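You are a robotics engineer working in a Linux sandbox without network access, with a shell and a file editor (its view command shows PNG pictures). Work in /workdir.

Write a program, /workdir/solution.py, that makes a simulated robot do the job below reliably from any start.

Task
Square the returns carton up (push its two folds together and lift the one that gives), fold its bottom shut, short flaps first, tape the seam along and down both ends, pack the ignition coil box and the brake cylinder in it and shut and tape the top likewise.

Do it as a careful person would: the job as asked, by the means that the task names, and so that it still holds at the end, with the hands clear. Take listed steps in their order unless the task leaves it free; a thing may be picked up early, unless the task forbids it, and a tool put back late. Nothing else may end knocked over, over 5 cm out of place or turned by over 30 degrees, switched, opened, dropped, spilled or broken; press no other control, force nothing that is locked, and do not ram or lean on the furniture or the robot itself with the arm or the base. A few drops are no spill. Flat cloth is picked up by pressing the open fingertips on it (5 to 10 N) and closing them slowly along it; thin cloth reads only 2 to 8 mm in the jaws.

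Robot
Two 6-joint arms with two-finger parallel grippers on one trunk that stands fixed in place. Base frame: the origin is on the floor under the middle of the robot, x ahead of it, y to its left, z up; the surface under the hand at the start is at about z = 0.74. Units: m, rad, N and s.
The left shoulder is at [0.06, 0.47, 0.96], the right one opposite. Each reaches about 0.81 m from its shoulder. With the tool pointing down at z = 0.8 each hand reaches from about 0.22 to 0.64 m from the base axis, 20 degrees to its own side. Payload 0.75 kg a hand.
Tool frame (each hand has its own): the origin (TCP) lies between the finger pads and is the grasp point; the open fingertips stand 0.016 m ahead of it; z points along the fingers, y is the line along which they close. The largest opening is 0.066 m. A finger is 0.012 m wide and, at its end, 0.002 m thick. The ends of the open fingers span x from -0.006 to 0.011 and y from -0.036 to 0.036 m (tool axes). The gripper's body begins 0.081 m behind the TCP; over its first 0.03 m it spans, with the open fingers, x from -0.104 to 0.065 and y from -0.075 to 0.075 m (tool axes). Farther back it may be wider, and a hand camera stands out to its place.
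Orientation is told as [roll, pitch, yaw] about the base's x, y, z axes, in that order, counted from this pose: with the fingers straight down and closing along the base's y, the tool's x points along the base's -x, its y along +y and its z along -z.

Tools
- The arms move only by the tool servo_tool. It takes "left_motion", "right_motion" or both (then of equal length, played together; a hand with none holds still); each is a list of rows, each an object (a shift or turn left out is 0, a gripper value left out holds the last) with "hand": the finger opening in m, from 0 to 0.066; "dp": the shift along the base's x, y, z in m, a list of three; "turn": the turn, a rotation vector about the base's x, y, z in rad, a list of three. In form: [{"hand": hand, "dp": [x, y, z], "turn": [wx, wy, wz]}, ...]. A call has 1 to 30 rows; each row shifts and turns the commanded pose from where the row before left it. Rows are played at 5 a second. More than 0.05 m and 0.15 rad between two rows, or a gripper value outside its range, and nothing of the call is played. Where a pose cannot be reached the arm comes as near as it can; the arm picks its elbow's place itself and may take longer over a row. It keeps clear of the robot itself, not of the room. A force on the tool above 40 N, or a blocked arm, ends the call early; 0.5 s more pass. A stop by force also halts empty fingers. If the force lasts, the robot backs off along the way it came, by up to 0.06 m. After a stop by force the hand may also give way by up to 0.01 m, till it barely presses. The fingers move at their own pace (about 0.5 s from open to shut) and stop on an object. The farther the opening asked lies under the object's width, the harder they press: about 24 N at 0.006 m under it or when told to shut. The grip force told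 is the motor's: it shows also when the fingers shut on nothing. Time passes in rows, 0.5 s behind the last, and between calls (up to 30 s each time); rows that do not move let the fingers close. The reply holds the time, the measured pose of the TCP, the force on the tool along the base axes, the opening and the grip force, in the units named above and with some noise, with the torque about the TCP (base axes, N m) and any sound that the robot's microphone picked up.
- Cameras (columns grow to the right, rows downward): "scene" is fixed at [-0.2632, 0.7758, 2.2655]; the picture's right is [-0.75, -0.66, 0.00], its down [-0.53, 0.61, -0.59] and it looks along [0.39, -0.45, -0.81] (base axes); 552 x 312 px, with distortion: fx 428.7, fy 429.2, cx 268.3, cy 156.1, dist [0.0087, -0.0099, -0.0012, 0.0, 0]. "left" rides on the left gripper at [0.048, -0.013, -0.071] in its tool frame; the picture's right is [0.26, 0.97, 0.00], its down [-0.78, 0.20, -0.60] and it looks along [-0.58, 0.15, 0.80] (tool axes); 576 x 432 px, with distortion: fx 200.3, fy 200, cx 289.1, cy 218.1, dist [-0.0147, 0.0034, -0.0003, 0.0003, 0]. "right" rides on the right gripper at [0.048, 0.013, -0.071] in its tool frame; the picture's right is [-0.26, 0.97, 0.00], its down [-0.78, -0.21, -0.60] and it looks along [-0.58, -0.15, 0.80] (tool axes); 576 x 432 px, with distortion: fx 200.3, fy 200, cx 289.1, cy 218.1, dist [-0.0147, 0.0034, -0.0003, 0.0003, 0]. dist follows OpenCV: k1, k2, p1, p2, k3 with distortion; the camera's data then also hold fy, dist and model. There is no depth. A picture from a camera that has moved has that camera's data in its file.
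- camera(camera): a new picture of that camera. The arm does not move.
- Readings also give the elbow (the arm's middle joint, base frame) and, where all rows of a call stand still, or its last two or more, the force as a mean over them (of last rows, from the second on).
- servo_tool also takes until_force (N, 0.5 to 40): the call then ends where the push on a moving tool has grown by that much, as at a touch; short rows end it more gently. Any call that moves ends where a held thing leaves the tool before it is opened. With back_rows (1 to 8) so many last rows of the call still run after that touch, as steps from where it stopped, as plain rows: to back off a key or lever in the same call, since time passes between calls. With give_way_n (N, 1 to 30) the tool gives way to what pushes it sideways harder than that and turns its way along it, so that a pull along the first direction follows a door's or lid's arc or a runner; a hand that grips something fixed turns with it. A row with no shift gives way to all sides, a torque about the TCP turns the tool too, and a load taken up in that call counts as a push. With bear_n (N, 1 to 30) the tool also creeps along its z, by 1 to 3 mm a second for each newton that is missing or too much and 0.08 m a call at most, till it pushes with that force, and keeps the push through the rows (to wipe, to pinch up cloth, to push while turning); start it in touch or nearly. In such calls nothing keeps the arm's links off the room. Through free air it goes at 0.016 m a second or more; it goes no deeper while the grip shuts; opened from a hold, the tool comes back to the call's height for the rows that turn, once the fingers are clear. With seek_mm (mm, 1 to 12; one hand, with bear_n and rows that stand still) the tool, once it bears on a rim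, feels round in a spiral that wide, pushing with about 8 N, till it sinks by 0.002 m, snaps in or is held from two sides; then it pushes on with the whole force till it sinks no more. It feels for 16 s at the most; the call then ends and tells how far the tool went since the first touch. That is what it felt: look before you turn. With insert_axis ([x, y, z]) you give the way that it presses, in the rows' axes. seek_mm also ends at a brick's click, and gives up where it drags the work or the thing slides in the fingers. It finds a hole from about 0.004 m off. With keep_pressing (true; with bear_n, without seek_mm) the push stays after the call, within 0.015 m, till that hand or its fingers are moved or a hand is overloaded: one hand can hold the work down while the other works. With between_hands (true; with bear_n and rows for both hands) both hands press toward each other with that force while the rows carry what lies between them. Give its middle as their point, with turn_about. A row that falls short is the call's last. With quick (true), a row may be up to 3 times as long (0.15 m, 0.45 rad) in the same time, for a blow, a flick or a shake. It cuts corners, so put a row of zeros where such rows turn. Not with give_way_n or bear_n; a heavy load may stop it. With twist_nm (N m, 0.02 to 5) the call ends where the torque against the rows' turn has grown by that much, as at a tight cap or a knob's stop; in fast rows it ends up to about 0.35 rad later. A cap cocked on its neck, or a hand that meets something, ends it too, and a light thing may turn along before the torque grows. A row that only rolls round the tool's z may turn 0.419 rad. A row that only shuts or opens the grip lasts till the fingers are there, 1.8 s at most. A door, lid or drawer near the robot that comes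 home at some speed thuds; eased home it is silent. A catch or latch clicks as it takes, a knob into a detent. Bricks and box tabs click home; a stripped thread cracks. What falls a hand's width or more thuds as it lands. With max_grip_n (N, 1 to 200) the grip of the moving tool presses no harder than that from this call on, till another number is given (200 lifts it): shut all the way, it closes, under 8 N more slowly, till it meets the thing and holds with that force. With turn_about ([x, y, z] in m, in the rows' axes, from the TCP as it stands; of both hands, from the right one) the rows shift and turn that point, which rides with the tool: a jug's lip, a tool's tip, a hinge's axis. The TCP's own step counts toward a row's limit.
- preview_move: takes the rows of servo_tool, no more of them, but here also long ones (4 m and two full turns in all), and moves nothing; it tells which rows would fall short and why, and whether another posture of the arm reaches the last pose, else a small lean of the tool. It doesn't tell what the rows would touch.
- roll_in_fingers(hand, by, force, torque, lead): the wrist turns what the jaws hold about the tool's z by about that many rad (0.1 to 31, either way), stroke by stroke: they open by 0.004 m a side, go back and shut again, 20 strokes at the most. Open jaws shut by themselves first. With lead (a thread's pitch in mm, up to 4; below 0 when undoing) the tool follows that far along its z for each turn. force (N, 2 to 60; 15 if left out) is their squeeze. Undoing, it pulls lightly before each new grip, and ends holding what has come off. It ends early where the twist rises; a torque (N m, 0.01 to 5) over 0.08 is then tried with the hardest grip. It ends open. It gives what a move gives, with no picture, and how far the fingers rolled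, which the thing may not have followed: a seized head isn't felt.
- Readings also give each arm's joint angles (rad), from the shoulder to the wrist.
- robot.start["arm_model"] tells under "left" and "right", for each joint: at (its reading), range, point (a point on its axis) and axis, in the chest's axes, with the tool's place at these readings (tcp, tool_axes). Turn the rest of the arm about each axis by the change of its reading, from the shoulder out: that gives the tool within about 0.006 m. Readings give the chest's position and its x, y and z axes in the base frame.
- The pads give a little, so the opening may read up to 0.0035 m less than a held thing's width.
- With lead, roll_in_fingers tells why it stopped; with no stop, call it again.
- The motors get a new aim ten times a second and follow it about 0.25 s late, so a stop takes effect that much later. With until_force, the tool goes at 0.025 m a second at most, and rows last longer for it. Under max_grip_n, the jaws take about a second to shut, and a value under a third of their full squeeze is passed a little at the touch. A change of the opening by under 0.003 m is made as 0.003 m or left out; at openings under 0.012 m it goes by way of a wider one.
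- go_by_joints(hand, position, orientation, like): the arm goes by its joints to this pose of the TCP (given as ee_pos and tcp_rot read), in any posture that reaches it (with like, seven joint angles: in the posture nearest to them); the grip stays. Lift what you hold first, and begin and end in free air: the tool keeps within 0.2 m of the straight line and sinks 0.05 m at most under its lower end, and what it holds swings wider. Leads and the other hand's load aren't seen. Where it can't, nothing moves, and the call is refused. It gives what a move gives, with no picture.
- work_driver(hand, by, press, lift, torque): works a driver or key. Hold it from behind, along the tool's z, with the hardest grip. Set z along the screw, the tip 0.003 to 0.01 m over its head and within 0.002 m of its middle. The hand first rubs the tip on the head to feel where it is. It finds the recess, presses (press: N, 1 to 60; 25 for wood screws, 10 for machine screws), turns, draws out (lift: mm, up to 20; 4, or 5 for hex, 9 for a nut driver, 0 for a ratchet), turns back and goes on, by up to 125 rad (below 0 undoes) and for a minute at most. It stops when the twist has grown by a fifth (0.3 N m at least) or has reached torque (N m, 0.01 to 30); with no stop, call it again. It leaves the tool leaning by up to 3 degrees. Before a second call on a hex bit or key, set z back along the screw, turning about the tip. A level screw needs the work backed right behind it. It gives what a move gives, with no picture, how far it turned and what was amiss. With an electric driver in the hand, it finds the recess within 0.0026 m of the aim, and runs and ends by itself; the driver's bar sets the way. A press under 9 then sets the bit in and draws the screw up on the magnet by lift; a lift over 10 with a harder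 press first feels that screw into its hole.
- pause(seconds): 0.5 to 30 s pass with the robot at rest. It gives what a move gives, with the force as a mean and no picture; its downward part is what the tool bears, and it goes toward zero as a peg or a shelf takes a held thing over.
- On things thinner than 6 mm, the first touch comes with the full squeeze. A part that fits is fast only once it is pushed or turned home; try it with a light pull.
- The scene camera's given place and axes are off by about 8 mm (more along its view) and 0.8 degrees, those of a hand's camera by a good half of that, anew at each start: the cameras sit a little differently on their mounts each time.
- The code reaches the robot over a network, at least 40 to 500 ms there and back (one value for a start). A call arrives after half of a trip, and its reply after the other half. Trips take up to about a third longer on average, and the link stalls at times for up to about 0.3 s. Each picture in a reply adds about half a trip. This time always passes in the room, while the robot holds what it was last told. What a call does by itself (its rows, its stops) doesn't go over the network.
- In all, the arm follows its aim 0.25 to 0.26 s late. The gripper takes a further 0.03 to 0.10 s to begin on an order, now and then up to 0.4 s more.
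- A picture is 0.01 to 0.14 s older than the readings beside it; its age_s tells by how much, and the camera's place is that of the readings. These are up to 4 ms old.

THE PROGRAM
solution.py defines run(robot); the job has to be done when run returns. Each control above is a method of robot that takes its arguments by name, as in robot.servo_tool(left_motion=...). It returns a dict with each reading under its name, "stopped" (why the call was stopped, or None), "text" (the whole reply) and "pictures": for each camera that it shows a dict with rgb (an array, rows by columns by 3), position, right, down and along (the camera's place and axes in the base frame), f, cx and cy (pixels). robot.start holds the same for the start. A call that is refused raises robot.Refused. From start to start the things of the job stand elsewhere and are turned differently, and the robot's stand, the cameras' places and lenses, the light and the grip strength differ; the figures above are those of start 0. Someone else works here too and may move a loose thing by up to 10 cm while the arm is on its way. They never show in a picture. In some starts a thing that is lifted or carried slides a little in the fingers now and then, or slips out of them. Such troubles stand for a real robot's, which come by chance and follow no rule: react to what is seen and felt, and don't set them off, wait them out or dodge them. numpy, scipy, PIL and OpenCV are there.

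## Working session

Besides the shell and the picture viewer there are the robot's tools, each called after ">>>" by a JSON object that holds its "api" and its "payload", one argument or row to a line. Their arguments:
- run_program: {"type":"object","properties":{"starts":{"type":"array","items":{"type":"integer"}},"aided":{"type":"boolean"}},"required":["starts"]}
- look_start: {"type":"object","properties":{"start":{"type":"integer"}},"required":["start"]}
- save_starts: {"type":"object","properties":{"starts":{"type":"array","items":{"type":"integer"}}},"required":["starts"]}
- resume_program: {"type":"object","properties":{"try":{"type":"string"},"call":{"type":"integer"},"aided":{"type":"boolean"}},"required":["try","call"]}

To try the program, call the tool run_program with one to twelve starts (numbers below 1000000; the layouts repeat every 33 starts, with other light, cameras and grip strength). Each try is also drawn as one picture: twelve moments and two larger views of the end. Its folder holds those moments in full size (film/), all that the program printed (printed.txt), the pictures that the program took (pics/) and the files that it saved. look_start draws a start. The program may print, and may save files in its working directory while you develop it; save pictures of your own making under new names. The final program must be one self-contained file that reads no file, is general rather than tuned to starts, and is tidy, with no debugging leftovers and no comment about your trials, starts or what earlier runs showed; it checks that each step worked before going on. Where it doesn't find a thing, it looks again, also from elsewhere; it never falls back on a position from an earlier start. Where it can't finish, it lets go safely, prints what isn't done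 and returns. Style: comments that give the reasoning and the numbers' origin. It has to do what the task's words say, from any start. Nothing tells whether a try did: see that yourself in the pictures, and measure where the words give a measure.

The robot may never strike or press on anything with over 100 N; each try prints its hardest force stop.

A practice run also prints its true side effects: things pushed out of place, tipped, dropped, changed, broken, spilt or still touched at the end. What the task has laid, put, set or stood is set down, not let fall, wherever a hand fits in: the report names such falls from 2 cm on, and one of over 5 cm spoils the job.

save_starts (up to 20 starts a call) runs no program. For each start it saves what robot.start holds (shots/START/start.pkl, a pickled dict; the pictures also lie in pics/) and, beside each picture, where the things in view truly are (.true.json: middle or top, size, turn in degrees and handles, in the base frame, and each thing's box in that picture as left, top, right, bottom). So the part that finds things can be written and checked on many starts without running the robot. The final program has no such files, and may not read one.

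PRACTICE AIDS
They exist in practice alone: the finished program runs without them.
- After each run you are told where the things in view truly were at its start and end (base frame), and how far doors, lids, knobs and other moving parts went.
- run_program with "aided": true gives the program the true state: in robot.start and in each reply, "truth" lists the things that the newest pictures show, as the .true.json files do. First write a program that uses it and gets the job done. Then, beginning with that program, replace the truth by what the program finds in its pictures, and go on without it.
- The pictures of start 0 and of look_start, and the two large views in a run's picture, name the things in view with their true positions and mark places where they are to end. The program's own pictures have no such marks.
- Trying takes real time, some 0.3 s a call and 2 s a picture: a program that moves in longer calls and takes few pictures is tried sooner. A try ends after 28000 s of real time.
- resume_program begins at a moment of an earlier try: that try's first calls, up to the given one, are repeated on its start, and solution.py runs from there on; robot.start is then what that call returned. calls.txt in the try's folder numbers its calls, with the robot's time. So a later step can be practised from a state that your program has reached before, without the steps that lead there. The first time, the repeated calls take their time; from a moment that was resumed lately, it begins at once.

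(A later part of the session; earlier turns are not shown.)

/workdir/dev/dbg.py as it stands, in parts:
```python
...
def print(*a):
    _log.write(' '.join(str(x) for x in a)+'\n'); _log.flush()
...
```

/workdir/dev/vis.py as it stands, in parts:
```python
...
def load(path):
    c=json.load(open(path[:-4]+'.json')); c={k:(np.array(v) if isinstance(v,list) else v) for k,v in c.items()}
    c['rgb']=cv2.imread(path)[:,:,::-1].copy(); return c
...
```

```bash
cd /workdir; python3 -c "
from PIL import Image
im=Image.open('runs/108_start73/film.png'); print(im.size)
im=Image.open('runs/108_start73/film/11_1729s.png'); print(im.size)
"; ls runs/108_start73/pics | grep png | head -150 | tr '\n' ' '; cat runs/108_start73/printed.txt
```

```text
(1280, 1000)
(640, 400)
000_left.png 000_right.png 000_scene.png 003_scene.png 004_left.png 006_right.png 008_right.png 011_right.png 013_right.png 016_right.png 018_right.png 021_right.png 024_right.png 028_right.png 031_right.png 033_right.png 036_right.png 040_left.png 043_left.png 045_left.png 048_left.png 050_left.png 053_left.png 057_left.png 060_left.png 062_left.png 064_left.png 069_left.png 071_left.png 074_left.png 076_right.png 078_right.png 081_right.png 086_left.png 089_left.png 093_left.png 118_left.png 120_left.png 122_left.png 125_left.png 128_left.png 153_left.png 155_left.png 157_left.png 159_right.png 178_left.png 181_right.png 209_left.png 211_right.png 213_left.png 216_right.png 218_left.png 220_right.png 247_left.png 249_right.png 254_left.png 256_right.png 273_left.png 276_right.png 280_left.png 282_right.png 302_left.png 304_right.png 325_left.png 328_right.png 332_left.png 334_right.png 351_left.png 353_right.png 359_left.png 361_right.png 365_right.png 367_right.png 370_right.png 385_right.png 387_left.png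 404_left.png 406_left.png 409_right.png 411_left.png 457_right.png 459_right.png 461_left.png 463_right.png 467_left.png 471_right.png 474_left.png 476_right.png 494_left.png 497_right.png 503_left.png 505_right.png 521_left.png 523_right.png 527_left.png 529_right.png 533_right.png 536_left.png 538_left.png 540_left.png 544_left.png 572_left.png 574_right.png 579_right.png 581_left.png 583_left.png 585_right.png 589_right.png 591_left.png 593_left.png 595_left.png 600_left.png 624_left.png 626_right.png 631_right.png 633_left.png 635_left.png 637_right.png 656_left.png 658_right.png 681_left.png 683_right.png 687_left.png 689_right.png 707_left.png 709_right.png 714_left.png 716_right.png 720_right.png 722_right.png 725_right.png 738_right.png 740_left.png 756_left.png 758_left.png 761_right.png 763_left.png 807_right.png 809_right.png 811_left.png 813_right.png 817_left.png 820_right.png 823_right.png 825_right.png 
```

View /workdir/runs/108_start73/film.png

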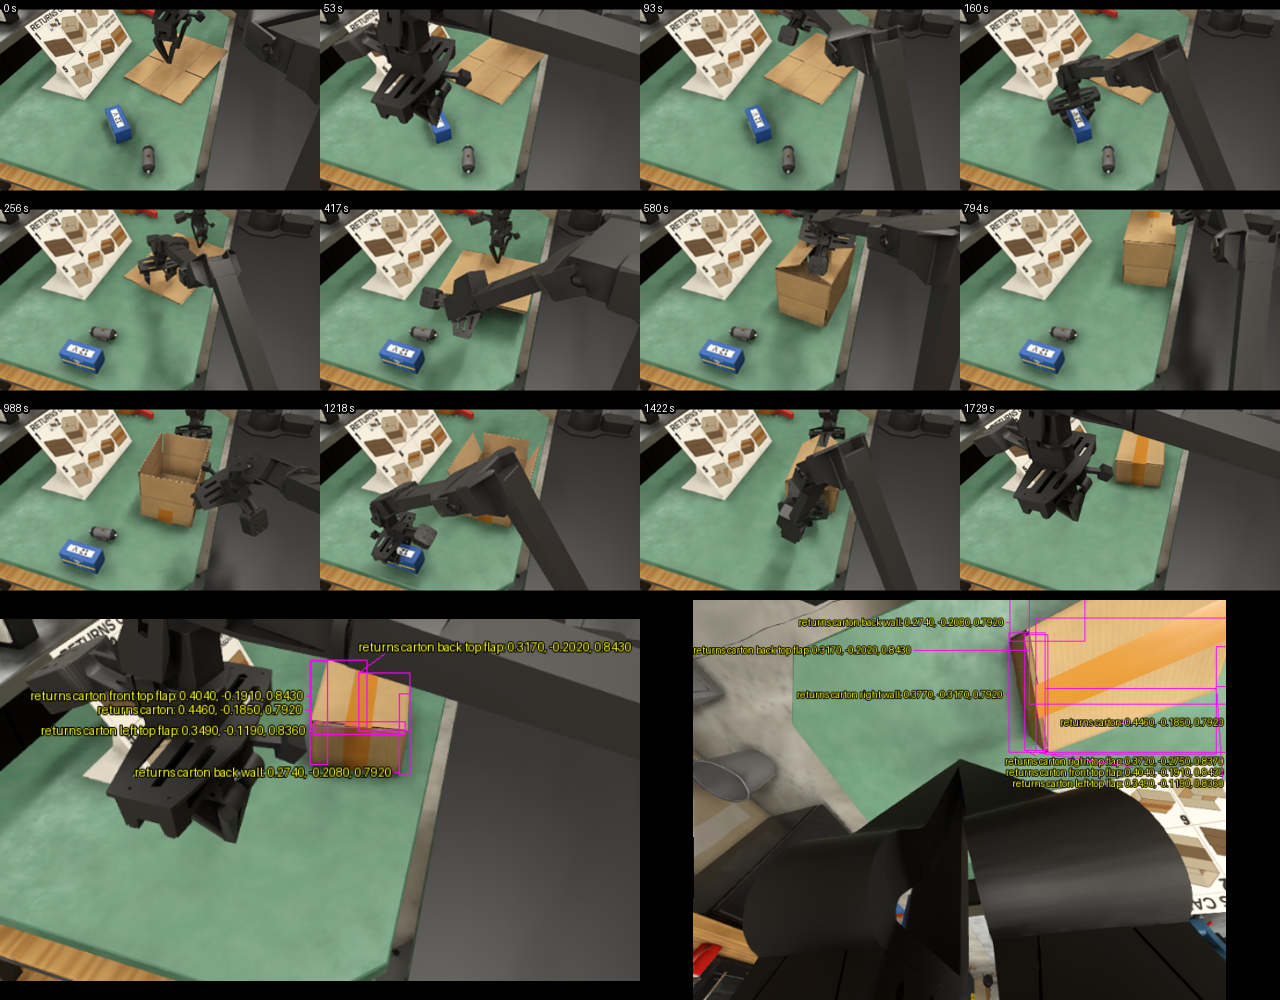

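```bash
cd /workdir; grep -n "def " solution.py | sed -n 1,400p | awk -F'def ' '{print $1 $2}' | cut -c1-90 | tr '\n' ';' | cut -c1-7000; echo; cat dev/strips.py | head -60; cat dev/packed.py | head -40; sed -n 400,414p runs/108_start73/calls.txt | cut -c1-200
```

```text
31:V(*values):;39:unit(v):;43:turn(w):;47:turn_between(A, B):;51:about(axis, degrees):;55:heading(azimuth, elevation):;61:frame(z, x):;68:between(a, b, share):;73:shifted(pose, shift):;77:backed(pose, distance):;81:chain(a, b):;85:inverse(pose):;89:steps_needed(a, b, shift, angle):;93:stack(rows):;97:block(low, high):;101:corners(box):;105:box_distance(points, boxes):;138:    __init__(self, hand):;143:    links(self, q):;153:    told(self, q):;156:    true(self, q, error=None):;162:    camera(self, q, mount, error=None):;167:    joints(self, pose, margin=1):;184:    spare(self, pose):;192:    reaches(self, q):;197:    strain(self, q, weight=0):;202:    give(self, q):;209:    yielding(self, q, force, point):;211:        place(q):;216:    balls(self, q, width):;236:    __init__(self, robot):;248:    joints(self, h):;251:    pose(self, h):;254:    width(self, h):;257:    lag(self, h):;260:    take_over(self, h, stopped=False):;266:    call(self, tool, **arguments):;277:    commands(self, h, path, push):;292:    send(self, commands, grip, options):;321:    play(self, paths, grip=None, push=None, free=False, **options):;334:    through(self, ways, step=.03, **options):;347:    to(self, poses, step=.03, **options):;350:    by(self, shifts, step=.03, **options):;353:    hold(self, hands, rows=2, **options):;356:    grip(self, widths, rows=3, **options):;359:    press(self, push, rows=4):;362:    touch(self, hands, direction=-Z, reach=.015):;375:    settle(self, hands, within=.001):;381:    sweep(self, h, start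, end):;404:colour_cast(hues):;416:    __init__(self, picture, cast=None):;431:    pixels(self, points, pose=None):;441:    rays(self, uv, pose=None):;446:    shows(self, uv, margin=5):;449:    paint(self, solids, shrink):;458:    gains(self, colour, shrink, others=()):;463:    at(self, image, points):;472:    __init__(self, views, colours, shrink, others=()):;476:    covered(self, solids):;482:    best(self, solids, x, steps, span=0):;484:        loss(k):;494:sample(image, uv):;498:cast(origin, rays, boxes):;510:edge_points(halves):;518:located(boxes, points, chosen):;523:outline(view, pose, boxes, points):;549:find_edges(view, uv, normal, free, reach):;565:track(views, scene, guess, spread, reaches):;571:    misses(x):;603:cardboard(view):;612:    __init__(self, x, y, yaw, standing=False, fold=2., lower=0, upper=0):;619:    pose(self, state=None):;624:    boards(self, state=None):;645:    but(self, fold=None, short=None, long=None):;653:    search(self, match, span):;657:        solids(d):;664:    fit(self, views):;667:        scene(x):;685:green(view):;689:glossy(view, gain):;695:red(view):;699:orange(view):;703:blue(view):;707:grey(view):;711:rounded(low, high, radius):;717:cylinder(start, end, radius):;722:placed(pose, solids):;726:on_table(x, y, yaw, height=0.):;734:    __init__(self, name, solids, rest=(0, 0, 0)):;740:    pose(self, spot=None):;744:    box(self, spot=None):;747:    plan(self, yaw):;755:    locate(self, views, near, span, table, others=(), rests=None):;758:        solids(spot):;812:    __init__(self, views, others=()):;821:    index(self, points):;825:    near_edge(self):;828:    leaflet(self):;843:outline_points(box):;848:leaflet_boxes(foot, half_width=.21):;867:    __init__(self, robot):;877:    room(self, carton=True):;881:    beside(self, thing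):;887:    balls(self, h, q, width=None):;892:    gap(self, h, q, width, room):;896:    clearance(self, h, width=None, carton=True):;901:        gap(q):;907:    travel(self, h, pose, width=None, margin=.025):;915:        clear(a, b):  # near an end the way may be as tight as the end itself;919:        raised(pose):;939:    park(self, *hands):;944:    let_go(self, h):;948:    retreat(self):;965:    hiding(self, camera, loads=True):;981:    picture(self, camera):;991:    viewpoints(self, h, target, distances, elevations, azimuths=range(0, 360, 30)):;1002:    look(self, h, target, azimuth, elevation, distance):;1011:        cost(q):;1021:    locate(self, thing, views, near, span, **options):;1025:    find(self, h, thing, near, span, distance, **options):;1039:    see_thing(self, h, thing, areas, **options):;1049:    still_there(self, h, thing):;1058:    find_flat_carton(self, lean):;1068:    calibrate(self):;1084:        scene(x):;1101:    survey(self, views):;1119:tip_at(origin, point, R):;1125:end_holds(middle, yaw, turned=0, lean=0, out=0., up=Z):;1135:    see_carton(self, *options):;1155:    stands_at(self, spot, within):;1159:    in_carton(self, spot):;1163:    flat_spot(self):;1171:        score(spot):;1182:    drag_way(self, h, y, goal):;1196:    drag_flat(self, goal):;1215:    folds(self):;1221:    set_fold(self, origin, angle):;1225:    fingertips_down(self, origin, places, slope=50):;1235:    open_flat(self, height):;1243:        lifted(angle):;1257:    overfold(self):;1265:        straddle(angle, back=0., up=0.):;1292:    carry(self, spot, angle=0):;1302:        squeeze(yaw):;1332:    top(self):;1337:    fold_pair(self, poses, normal, start, angles, wait):;1356:    fold_short_flaps(self):;1362:        poses(angle, radius=.05):;1373:    fold_long_flaps(self, sense=1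):;1382:        poses(angle, radius=.068):;1390:    on_seam(self, height):;1393:    on_near_flap(self, height):;1396:    hold_flaps(self):;1403:    anchor(self):;1412:held(grasp):;1448:    set_grasp(self, grasp):;1455:    see_grasp(self):;1457:        solids(grasp):;1470:    see_gun(self):;1479:    gun_is_home(self):;1482:    gun_grasp(self):;1497:    take_gun(self):;1527:    fetch_gun(self):;1537:    lift_out(self):;1548:    hang_gun(self):;1553:    tilt_gun(self):;1556:        pose(angle):;1567:    gun_aside(self):;1570:    way_home(self, spot):;1578:    home_for_gun(self):;1581:        spare(spot):;1590:    put_gun_back(self):;1609:    gun_at(self, y, z, slope, swing=0):;1616:    roll(self, rows, until=None):;1630:    fly(self, *places):;1634:    lift_left(self):;1638:    tack(self):;1646:    tape_seam(self):;1660:    reach_to_spare(self, spot, grasp=V(PIVOT, 0, -.008, 0)):;1672:    taping_spot(self):;1676:        score(spot):;1687:    bare_points(self):;1720:above(way, height):;1727:    grasps(self, part):;1738:    room_for(self, part, grasp, poses, room, slack=0):;1748:    strain(self, *poses):;1751:    way_down(self, part, spot, grasp, room):;1765:    way_up(self, part, grasp, way, room):;1775:    plan(self, part, goals, later=()):;1793:    free_spots(self, part, keep_out):;1808:    take_part(self, part, way):;1831:    move_part(self, part, grasp, pick, lift, place, spot):;1847:    carry_low(self, spot):;1852:        clear(pose):;1859:    set_down(self, way):;1867:    release(self, reach):;1877:    retreat(self):;1888:    way_to_rake(self, part):;1907:    rake(self, part, hook, pull):;1919:    move_aside(self, part, keep_out, later=()):;1933:    see_packed(self, part):;1949:    persist(self, step, *arguments, tries=5):;1964:    get_bearings(self, leans):;1969:    middle_spot(self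):;1973:    clear_table(self, part):;1984:    square

"""strips.py runs: each strip's last rows: sounds and the roller's true place"""
import sys,glob,re
for r in sys.argv[1:]:
  for d in sorted(glob.glob('/workdir/runs/%03d_start*'%int(r))):
    rows=[]; h=''; out=[]
    for l in open(d+'/loud.txt'):
        if 'heard' in l: h+=''.join(w[0] for w in re.findall('rip|snap',l)).replace('rr','r').replace('rr','r').replace('rr','r').upper()[-3:]
        elif l.startswith('#'):
            m=re.search(r'tape_seam>roll.* p(\S+) s.*roller (-?\d+),(-?\d+),(-?\d+) th(\d+)',l)
            if m: rows.append((h,*m.groups()))
            h=''
        elif l.startswith('- ') and rows: out.append([rows,'']); rows=[]
        elif l.startswith('  tape ') and out: out[-1][1]=l[7:].strip()
    for rows,t in out:
        k=[i for i,x in enumerate(rows) if int(x[3])<-120]
        if not k: print(d[-7:],'incomplete'); continue
        print(d[-7:],' '.join('%s/%s%s'%(x[3],x[4],x[0]) for x in rows[k[0]-3:k[0]+7]),'th',rows[k[0]][5],'x',rows[min(k[0]+4,len(rows)-1)][2],t[-4:] if set(t[:-4])<=set('# ') else t)
"""packed.py runs: where the parts truly lie in the carton, and where they were seen"""
import sys,glob,re,numpy as np
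for r in sys.argv[1:]:
  for d in sorted(glob.glob('/workdir/runs/%03d_start*'%int(r))):
    L=open(d+'/loud.txt').read(); o=d[-11:]
    for k,a,b,name in (('b','===== 8','===== 9','brake'),('i','===== 9','===== 10','ignition')):
        if b not in L: continue
        t=L[L.index(a):L.index(b)]
        c=re.findall(r'model +c\((-?\d+),(-?\d+),\d+\) y(\S+) .*true c\((-?\d+),(-?\d+),\d+\) y(\S+)',t); p=re.findall(r'move_part>set_down.* %s\((-?\d+),(-?\d+),\d+\)y(-?\d+)'%k,t); q=re.findall(r'release>touch.* %s\((-?\d+),(-?\d+),\d+\)y(-?\d+)'%k,t); s=re.findall(r'see_packed %s[a-z ]*\[([^\]]*)\]'%name,t)
        if not(c and p and s and q): continue
        c=np.array(c[-1],float); rel=lambda p,c:(-(p[0]-c[0])*np.sin(np.radians(c[2]))+(p[1]-c[1])*np.cos(np.radians(c[2])),(p[2]-c[2]+90)%180-90)
        s=np.array(s[-1].split(),float)*(1000,1000,1)
        o+='  %s down %.0f end %.0f/%.0f seen %.0f/%.0f'%(k,rel(np.array(q[-1],float),c[3:])[0],*rel(np.array(p[-1],float),c[3:]),*rel(s,c[:3]))
    print(o)
400 886.4 s servo_tool
401 887.1 s servo_tool
402 888.3 s servo_tool
403 889.9 s servo_tool
404 891.7 s servo_tool
405 896.8 s servo_tool
406 896.8 s camera
407 899.5 s servo_tool
408 899.6 s camera
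409 910.4 s servo_tool
410 910.4 s camera
411 914.8 s servo_tool
412 914.9 s camera
413 920.0 s servo_tool
414 922.2 s servo_tool
```

```bash
cd /workdir; sed -n 1605,1716p solution.py; sed -n 1930,2150p solution.py
```

```text
        self.by({RIGHT: tipped @ Z * .09}, .015, free=True)
        self.gun.spot, self.gun.rest = self.gun_place, GUN_RESTS[0]
        self.things[self.gun.name] = self.gun.box()

    def gun_at(self, y, z, slope, swing=0):
        """The tool's pose with the roller's middle here over the seam, and the handle rising at this slope. Tape
        takes only within 12 mm of the seam, and past the left wall the drag carries the roller 8 mm to the far side."""
        R, x = frame(X, heading(90, -slope)), self.aside + np.interp(slope, (85, 92), (-.008, 0))
        grasp = self.grasp + V(0, 0, 0, swing)
        return chain(chain(self.top(), (V(x, y, z) - R @ ROLLER, R)), inverse(held(grasp)))

    def roll(self, rows, until=None):
        """Takes the roller along the rows, or till that sound: tape rips off the roll and snaps when it parts.
        After a mishap the tape is torn off while the left hand still holds the carton down."""
        for y, z, slope, sideways, upward, swing in rows:
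            self.heard, push = '', self.top()[1] @ V(0, sideways, upward)
            try:
                self.to({RIGHT: self.gun_at(y, z, slope, swing)}, .005, push={RIGHT: push})
            except Trouble:
                self.press({LEFT: -15 * Z})
                self.fly((1.2 * y, z + .01, slope), (1.2 * y, .04, np.clip(slope, 60, 80)), (-.21, .08, 65))
                raise
            if until and until in self.heard:
                return True

    def fly(self, *places):
        """Takes the roller through free air."""
        self.through({RIGHT: [self.gun_at(*place) for place in places]}, .015, free=True)

    def lift_left(self):
        self.press({LEFT: -2 * Z})
        self.by({LEFT: V(0, .015, .06)}, .01, free=True)

    def tack(self):
        """A short piece of tape keeps the flaps shut, so that the left hand can leave the seam."""
        self.hold_flaps()
        self.fly((-.075, .04, 72))
        self.roll(TACK, until='snap')
        self.fly((-.16, 0, 72), (-.17, .08, 72))
        self.lift_left()

    def tape_seam(self):
        """One strip from 5 cm down the left wall over the top to 5 cm down the right wall, where the handle is
        raised till the blade cuts. Till the tape is heard to take, the roller begins harder and higher up."""
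        self.anchor()
        self.fly((.1, .06, 76), (.16, .035, 80), (.16, -.04, 93))
        stuck = self.roll([(.138, -.04, 95, -3, 0, 2)], until='rip')
        for more in range(3):
            if self.roll(UP_LEFT_WALL[:1] + more * (HARDER + HIGHER), until='rip') or stuck:
                break
        self.roll([*(UP_LEFT_WALL[1:] + more * HARDER), *ALONG_SEAM, *DOWN_RIGHT_WALL])
        self.roll([(-.137, -.05, slope, 9, 0, -6) for slope in (48, 55, 62)], until='snap')
        self.fly((-.15, -.05, 55), (-.19, -.02, 60), (-.21, .08, 65))
        self.lift_left()

    def reach_to_spare(self, spot, grasp=V(PIVOT, 0, -.008, 0)):
        """For taping the carton at this spot, and for carrying it there and away."""
        there = copy.copy(self)
        there.carton, there.grasp = copy.deepcopy(self.carton), grasp
        there.carton.state[[0, 1, 3]] = spot
        rows = [*(UP_LEFT_WALL + HARDER), *ALONG_SEAM, *DOWN_RIGHT_WALL][::2]
        poses = [(RIGHT, there.gun_at(*row[:3], row[5])) for row in rows]
        poses += [(RIGHT, there.gun_at(.16, -.04, 93)), (LEFT, there.on_seam(.08)), (LEFT, there.on_near_flap(.04))]
        for out in (0, .05):
            poses += end_holds(there.carton.pose()[0], spot[2], 0, 12, out).items()
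        return min(self.arm[h].spare(pose) for h, pose in poses)

    def taping_spot(self):
        """The spot on the table and before the leaflet that leaves the arms the most reach to spare."""
        room = stack([*DECK, *(box for box in self.things.values() if not self.in_carton(box[0]))])

        def score(spot):
            points, spare = outline_points((*on_table(*spot), V(EDGE, END, 0))), self.reach_to_spare(spot)
            if spare < 0:
                return spare
            holds = end_holds(V(*spot[:2], self.carton.state[2]), spot[2], 0, 12, .04)
            return min(spare, box_distance(points, room).min(), points[:, 0].min() + .02 - self.table.near_edge(),
                       self.gap(RIGHT, self.arm[RIGHT].joints(holds[RIGHT]), 0, room) + .015)

        spots = itertools.product(np.arange(.32, .41, .015), np.arange(-.21, -.15, .01), range(3, 19, 3))
        return max(map(np.array, spots), key=score)

    def bare_points(self):
        """How many points along the seam and down the ends no picture shows tape on both sides of. Tape is yellower
        than the board beside it, but not where it glares, hence the many directions."""
        p, R = self.top()
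        stretches = [(Z, [(0, y, .002) for y in np.linspace(-.115, .115, 24)])]
        stretches += [(side * Y, [(0, side * END, -z) for z in (.012, .02, .028, .036)]) for side in SIDE.values()]
        taped = [np.zeros((2, len(points)), bool) for _, points in stretches]
        ways = (95, 35, .1), (110, 65, .04), (40, 62, 0), (60, 40, .08)
        for (turned, elevation, y), h in itertools.product(ways, SIDE):
            view = self.look(h, p + R @ Y * y * SIDE[h], 180 - turned * SIDE[h], elevation, .3)
            self.park(h)
            for found, (normal, points) in zip(taped, stretches):
                across = p + (V(*points) + V(-.05, -.008, .008, .05)[:, None, None] * X) @ R.T
                yellow, shown = view.at(view.yellow, across), view.at(view.gains(cardboard, 1), across) != 0
                if unit(view.pose[0] - across[1].mean(0)) @ R @ normal > .25:
                    found |= shown[1:3] & shown[::3] & (yellow[1:3] - yellow[::3] > .2)
            if np.hstack(taped).all():
                break
        return (~np.hstack(taped).all(0)).sum()


# ---------------------------------------------------------------------------------------------- the two parts

# The height of the middle, how far beyond it the fingertips go, how far the hand may lean across the part, the
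# opening, the part's width and the grip. 12 N bears the coil box and spares its thin card.
HOLDS = {'ignition coil box': (.028, 0, (0,), OPEN, .05, 12),
         'brake cylinder': (.019, .002, (0, -10, 10, -20, 20), .05, .033, 20)}
# Where to hook over the far upper edge; on the brake that is beside its nipple.
FAR_EDGE = {'ignition coil box': (-.005, .025, .055), 'brake cylinder': (-.015, .008, .034)}
WEIGHT = 4  # N, of either part
            self.see_thing(LEFT, other, [PARTS_AREA])
            keep_out = [*keep_out, (*part.pose(), V(.09, .09, .1))]

    def see_packed(self, part):
        """Whether it lies in the carton; if so, it has its spot there."""
        seen, p = copy.copy(part), self.carton.pose()[0]
        seen.rest, views = (FLOOR, 0, 0), [self.look(h, V(*p[:2], TABLE), 90 * SIDE[h], 80, .36) for h in (RIGHT, LEFT)]
        others = [box for name, box in self.things.items() if name != part.name]
        quality = seen.locate(views, V(*p[:2], 0), (.07, .1, 90), self.table, others)
        if quality > .3:
            part.spot, self.things[part.name] = seen.spot, seen.box()
        return quality > .3


# ---------------------------------------------------------------------------------------------- the job

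class Job(Parts):
    """Each step looks at its work and either finds it done (True) or does the next thing to it."""

    def persist(self, step, *arguments, tries=5):
        """Repeats the step till it finds its work done, but not once the same trouble has come three times."""
        troubles = []
        for _ in range(tries):
            try:
                if step(*arguments):
                    return
            except Trouble as trouble:
                troubles.append(str(trouble))
                print(f'Backing off, since {trouble}.')
                self.retreat()
                if troubles.count(str(trouble)) == 3:
                    break
        raise GiveUp(troubles[-1] if troubles else 'it does not come out right')

    def get_bearings(self, leans):
        self.find_flat_carton(next(leans))
        self.survey(self.calibrate())
        return True

    def middle_spot(self):
        """Where both arms reach all of the standing carton alike."""
        return V(max(.335, self.table.near_edge() + .08), 0, 0)

    def clear_table(self, part):
        """Gets the part out of the way of the flat carton and of the left hand, which takes the carton low down,
        and away from where the carton will stand with its flaps spread."""
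        self.see_thing(LEFT, part, [PARTS_AREA])
        flats = [(*carton.pose(), V(.16, .235, .1)) for carton in (self.carton, Carton(*self.flat_spot()))]
        middle = self.middle_spot()
        lanes = [block((0, -1, 0), (middle[0] + x, y, 1)) for x, y in ((.115, .35), (.16, .13))]
        if box_distance(outline_points(part.box()), stack([*lanes, flats[1]])).min() > -.008:
            return True
        self.move_aside(part, [*lanes, *flats], [(*on_table(*middle), V(.135, .135, .19))])

    def square_up(self, heights):
        """Flat, it is brought to its spot and opened, at another height each time; once open, it is overfolded. The
        angles tried are where it may come to rest."""
        fold = self.see_carton(*(self.carton.but(fold=angle) for angle in (2, 25, 48, 70, 88, 105))).state[4]
        if fold > 80:
            return True
        spot = self.flat_spot()
        if fold > 45 or fold > 12 and self.stands_at(spot, .07):
            self.overfold()
        elif fold <= 12 and self.stands_at(spot, .018):
            self.carton.state[4] = 2
            self.open_flat(next(heights))
        else:
            self.drag_flat(spot)

    def stand_up(self, shut):
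        """Stands the carton with an open end up. The bottom's flaps are those that faced the robot at the start."""
        spot = self.carton.state[[0, 1, 3]]
        c = self.see_carton(self.carton, *(Carton(*spot, False, 90, *ends) for ends in {(shut, 0), (0, shut)}))
        if c.standing and c.state[9:].max() < 45:
            return True
        self.carry(self.middle_spot(), -180 if c.standing else 90)

    def long_flaps(self, *angles):
        """The upper long flaps' angles, fitted from each of these guesses."""
        c = self.see_carton(self.carton, *(self.carton.but(long=angle) for angle in angles))
        return c.state[[9 + FAR, 9 + NEAR]]

    def flaps_shut(self):
        """From above, the outline hardly tells creased flaps from shut ones. But the gap between creased flaps is
        darker than they are by over 1.3 in log brightness, and a shut seam by under 0.1."""
        self.long_flaps(54, 90)
        p, R = self.top()
        across = V((-.05, 0, .025), (0, 0, .05), (.05, 0, .025))[:, None] + np.linspace(-.04 * Y, .04 * Y, 9)
        lights = [view.at(view.light, p + across @ R.T) for view in self.views]
        shut = max(np.median(light[::2].min(0) - light[1]) for light in lights) < .6
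        self.carton = self.carton.but(long=90 if shut else 54)
        return shut

    def crease_flaps(self):
        """Long flaps that stay upright have jammed on the short ones, which are then folded anew."""
        angles = self.long_flaps(-27, 0, 25, 40, 54)
        if angles.min() > 46:
            return True
        if not self.stands_at(self.middle_spot(), .035):
            return self.carry(self.middle_spot())
        if angles.max() < 15:
            self.fold_short_flaps()
            if self.see_carton(self.carton, self.carton.but(short=0)).state[[9 + R_END, 9 + L_END]].min() < 75:
                return False
        self.fold_long_flaps()

    def spread_flaps(self, limits):
        """The far flap swings along the line of sight, so its angle is seen only roughly: less is asked each time."""
        if self.long_flaps(0, -14, -27).mean() < next(limits):
            return True
        self.fold_long_flaps(-1)

    def pack(self, part, y, limit):
        """The parts lie crosswise near the middle, where the short flaps swing past them: these leave 44 mm to
        either side at the height of the coil box and 62 mm at that of the brake cylinder."""
        p, R = self.see_carton().pose()
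        if self.see_packed(part):
            if abs((part.pose()[0] - p) @ R[:, 1]) + abs(part.pose()[1][:, 0] @ R[:, 1]) * part.bounds[2][0] < limit:
                return True
        else:
            self.see_thing(LEFT, part, [PARTS_AREA])
        plan = self.plan(part, [(0, V(*(p + R @ V(x, y, 0))[:2], self.carton.state[3])) for x in (-.013, .013)])
        if plan:
            self.move_part(part, *plan)
        elif self.in_carton(part.spot):
            return True
        else:
            self.move_aside(part, [(p, R, V(.17, .17, .2)), block((max(part.spot[0], .56), -1, 0), (1, 1, 1))])

    def place_for_taping(self, spot):
        now = self.see_carton().state[[0, 1, 3]]
        if self.stands_at(spot, .03) and self.reach_to_spare(now) > self.reach_to_spare(spot) / 2:
            return True
        self.carry(spot)

    def ready_gun(self):
        """Brings the gun's pivot into the range in which the arm reaches and the jaws hold it stiffly."""
        self.fetch_gun()
        self.see_grasp()
        off = self.grasp[0] - PIVOT
        if off < 10 and self.reach_to_spare(self.carton.state[[0, 1, 3]], self.grasp) > 0:
            return True
        self.gun_aside()
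        self.tilt = np.clip(self.tilt - off, 40, 70)
        self.tilt_gun()

    def lay_strip(self):
        """Tacks the flaps and then tapes the seam. If the carton has slid out of reach, seal() has to begin anew."""
        if RIGHT in self.holding:
            self.gun_aside()
        shut = self.flaps_shut()
        if self.reach_to_spare(self.carton.state[[0, 1, 3]]) < 0:
            return True
        if not self.ready_gun():
            return False
        if not shut:
            return self.tack()
        self.tape_seam()
        return True

    def return_gun(self):
        if RIGHT not in self.holding:
            self.see_gun()
            if self.gun_is_home():
                return True
            self.fetch_gun()
        self.park(LEFT)
        self.put_gun_back()

    def seal(self, strips):
        """Shuts and tapes the end that is up. A further strip is aimed a little to one side or the other, and after
        the second one a single point may stay unseen."""
        if RIGHT in self.holding:
            self.persist(self.return_gun)
        laid = next(strips)
        if self.carton.state[9:].min() > 80 and self.flaps_shut():
            if self.bare_points() <= (laid > 1):
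                return True
        else:
            self.persist(self.crease_flaps, tries=6)
        self.aside = (0, -.005, .005)[laid % 3]
        self.persist(self.place_for_taping, self.taping_spot())
        self.persist(self.lay_strip, tries=12)
        with contextlib.suppress(GiveUp):  # a gun that has gone astray does not keep the carton from being finished
            self.persist(self.return_gun)

    def steps(self):
        """What is to be done, the step that does it, its arguments, and how often it may look and act."""
        return [('finding the things', self.get_bearings, [itertools.cycle((0, -15, 15))], 3),
                ('making room beside the carton', self.clear_table, [self.coil], 7),
                ('making room beside the carton', self.clear_table, [self.brake], 7),
                ('squaring the carton', self.square_up, [itertools.cycle((.0084, .0074, .0094))], 12),
                ('standing it bottom up', self.stand_up, [0], 4),
                ('shutting and taping the bottom', self.seal, [itertools.count()], 5),
                ('turning it upright', self.stand_up, [90], 5),
                ('spreading the top flaps', self.spread_flaps, [itertools.count(-22, 6)], 4),
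                ('packing the brake cylinder', self.pack, [self.brake, -.041, .05], 8),
                ('packing the ignition coil box', self.pack, [self.coil, .009, .016], 8),
                ('shutting and taping the top', self.seal, [itertools.count()], 5),
                ('putting the tape gun back', self.return_gun, [], 4)]

    def work(self):
        """Whatever goes wrong, the gun is laid down and the hands are taken clear."""
        steps = self.steps()
        for i, (_, step, arguments, tries) in enumerate(steps):
            try:
                self.persist(step, *arguments, tries=tries)
            except Exception as trouble:
                print(f'Stopped, since {trouble}. Not done:', ', '.join(dict.fromkeys(entry[0] for entry in steps[i:])))
                self.retreat()
                break
        with contextlib.suppress(Trouble):
            if RIGHT in self.holding:
                self.put_gun_back()
        with contextlib.suppress(Trouble):
            self.park(*SIDE)


def run(robot):
    Job(robot).work()
```

```bash
cd /workdir/dev; cat ../runs/108_start73/pics/406_left.json; echo; cat > seal_list.py <<'E'
import glob,json,sys,numpy as np,os
for d in sorted(glob.glob('/workdir/runs/108_start*')):
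    o=[]
    for f in sorted(glob.glob(d+'/pics/*.json')):
        j=json.load(open(f)); n=os.path.basename(f)[:-5]
        if 'scene' in n: continue
        a=np.array(j['along']); el=-np.degrees(np.arcsin(a[2]))
        if int(n.split('_')[0])>200 and abs(a[1])>.65 and el<43: o.append('%s(%d)'%(n,el))
    print(d[-2:],len(open(d+'/calls.txt').readlines()),' '.join(o))
E
python3 seal_list.py
```

```text
{"position": [0.4057, 0.0179, 1.1586], "right": [-0.9756, 0.2054, 0.0775], "down": [0.186, 0.9609, -0.2055], "along": [-0.1167, -0.1861, -0.9756], "f": 200.3, "cx": 289.1, "cy": 218.1, "fy": 200.0, "dist": [-0.0147, 0.0034, -0.0003, 0.0003, 0], "model": "radial", "age_s": 0.029}
73 763 211_right(17) 249_right(16) 256_right(16) 276_right(15) 282_right(16) 304_right(15) 328_right(15) 334_right(15) 367_right(36) 459_right(36) 467_left(5) 505_right(15) 523_right(15) 529_right(15) 574_right(15) 585_right(15) 626_right(15) 637_right(15) 658_right(15) 683_right(15) 689_right(15) 709_right(17) 716_right(17) 722_right(36) 809_right(36) 813_right(16) 825_right(36)
74 775 202_right(15) 232_right(14) 239_right(14) 259_right(13) 266_right(13) 288_right(13) 313_right(13) 319_right(13) 454_left(6) 503_right(13) 521_right(13) 527_right(13) 571_right(13) 582_right(13) 625_right(13) 635_right(13) 656_right(13) 681_right(13) 687_right(13) 707_right(16) 714_right(16)
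75 802 201_right(17) 208_right(17) 423_left(5) 461_right(16) 539_right(16) 549_left(40) 579_right(16) 661_right(16) 713_right(16) 732_right(17) 740_right(17) 838_right(17)
76 727 216_right(15) 222_right(15) 242_right(15) 249_right(15) 271_right(15) 296_right(15) 302_right(15) 321_right(15) 333_right(29) 435_left(5) 473_right(15) 491_right(15) 497_right(15) 541_right(15) 552_right(15) 594_right(15) 604_right(15) 625_right(15) 650_right(15) 656_right(14) 676_right(15) 683_right(15)
77 761 220_right(13) 250_right(12) 257_right(12) 276_right(11) 283_right(11) 305_right(11) 329_right(12) 335_right(11) 354_right(13) 362_right(13) 366_right(27) 457_right(27) 464_right(13) 477_right(13) 506_right(11) 524_right(12) 530_right(12) 574_right(12) 584_right(12) 599_left(41) 625_right(13) 636_right(11) 656_right(11) 681_right(11) 687_right(13) 706_right(13) 713_right(13) 717_right(27) 803_right(26) 810_right(13) 820_right(27)
78 782 214_right(13) 242_right(12) 249_right(12) 269_right(12) 275_right(12) 297_right(12) 321_right(12) 327_right(11) 346_right(16) 354_right(24) 358_right(27) 455_right(25) 459_left(6) 468_right(25) 497_right(12) 515_right(12) 521_right(11) 563_right(12) 573_right(12) 620_right(12) 631_right(12) 651_right(12) 658_right(12) 678_right(11) 703_right(12) 709_right(12) 729_right(13) 736_right(14) 740_right(27) 834_right(14) 844_right(27)
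79 867 270_right(15) 277_right(15) 297_right(16) 303_right(16) 325_right(16) 350_right(16) 356_right(16) 375_right(12) 383_right(27) 387_right(32) 483_right(27) 487_left(7) 496_right(27) 525_right(16) 543_right(16) 549_right(15) 576_right(16) 602_right(16) 616_left(30) 642_right(16) 684_right(16) 694_right(16) 705_left(30) 737_right(16) 748_right(15) 768_right(16) 793_right(16) 799_right(16) 819_right(15) 826_right(15) 920_right(15) 931_right(32)
80 892 201_right(13) 208_right(13) 228_right(14) 234_right(14) 256_right(14) 281_right(14) 287_right(13) 306_right(12) 314_right(13) 318_right(32) 340_right(13) 347_right(12) 351_right(31) 355_right(32) 472_right(13) 477_left(8) 485_right(12) 514_right(14) 532_right(14) 538_right(14) 565_right(14) 604_right(14) 640_right(14) 680_right(13) 690_right(14) 712_right(14) 759_right(14) 769_right(14) 790_right(14) 815_right(14) 821_right(14) 840_right(12) 847_right(13) 852_right(31) 946_right(13) 956_right(31)
81 781 228_right(15) 235_right(14) 255_right(14) 262_right(14) 284_right(14) 308_right(15) 315_right(14) 346_right(29) 443_left(4) 481_right(14) 499_right(14) 506_right(14) 548_right(14) 558_right(14) 600_right(14) 642_right(15) 654_right(14) 675_right(14) 699_right(14) 706_right(14) 725_right(15) 732_right(15) 737_right(29) 831_right(16) 841_right(29)
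82 862 216_right(14) 246_right(14) 253_right(14) 272_right(15) 279_right(14) 301_right(14) 326_right(14) 332_right(14) 351_right(10) 359_right(24) 363_right(33) 457_right(24) 461_left(7) 482_left(11) 486_right(5) 491_right(24) 497_right(25) 501_right(32) 570_right(24) 574_left(7) 583_right(24) 612_right(14) 629_right(14) 636_right(14) 679_right(14) 689_right(14) 730_right(14) 741_right(14) 762_right(15) 787_right(14) 793_right(14) 812_right(10) 819_right(25) 824_right(33) 915_right(25) 925_right(33)
83 759 212_right(16) 219_right(17) 239_right(17) 246_right(17) 268_right(16) 292_right(16) 298_right(16) 318_right(16) 325_right(16) 329_right(32) 418_right(32) 424_right(16) 428_left(6) 437_right(17) 466_right(16) 484_right(16) 490_right(16) 531_right(16) 541_right(16) 582_right(17) 623_right(16) 634_right(16) 654_right(16) 679_right(16) 685_right(16) 705_right(16) 712_right(16) 716_right(32) 802_right(32) 809_right(16) 819_right(32)
84 818 219_right(17) 226_right(17) 246_right(17) 253_right(17) 275_right(17) 300_right(17) 306_right(17) 325_right(12) 333_right(28) 337_right(33) 396_right(33) 414_right(32) 457_right(34) 531_right(28) 535_left(4) 544_right(28) 573_right(17) 591_right(17) 597_right(17) 637_right(17) 647_right(17) 688_right(17) 699_right(17) 719_right(17) 744_right(17) 750_right(17) 770_right(15) 777_right(15) 781_right(33) 873_right(15) 884_right(33)
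```

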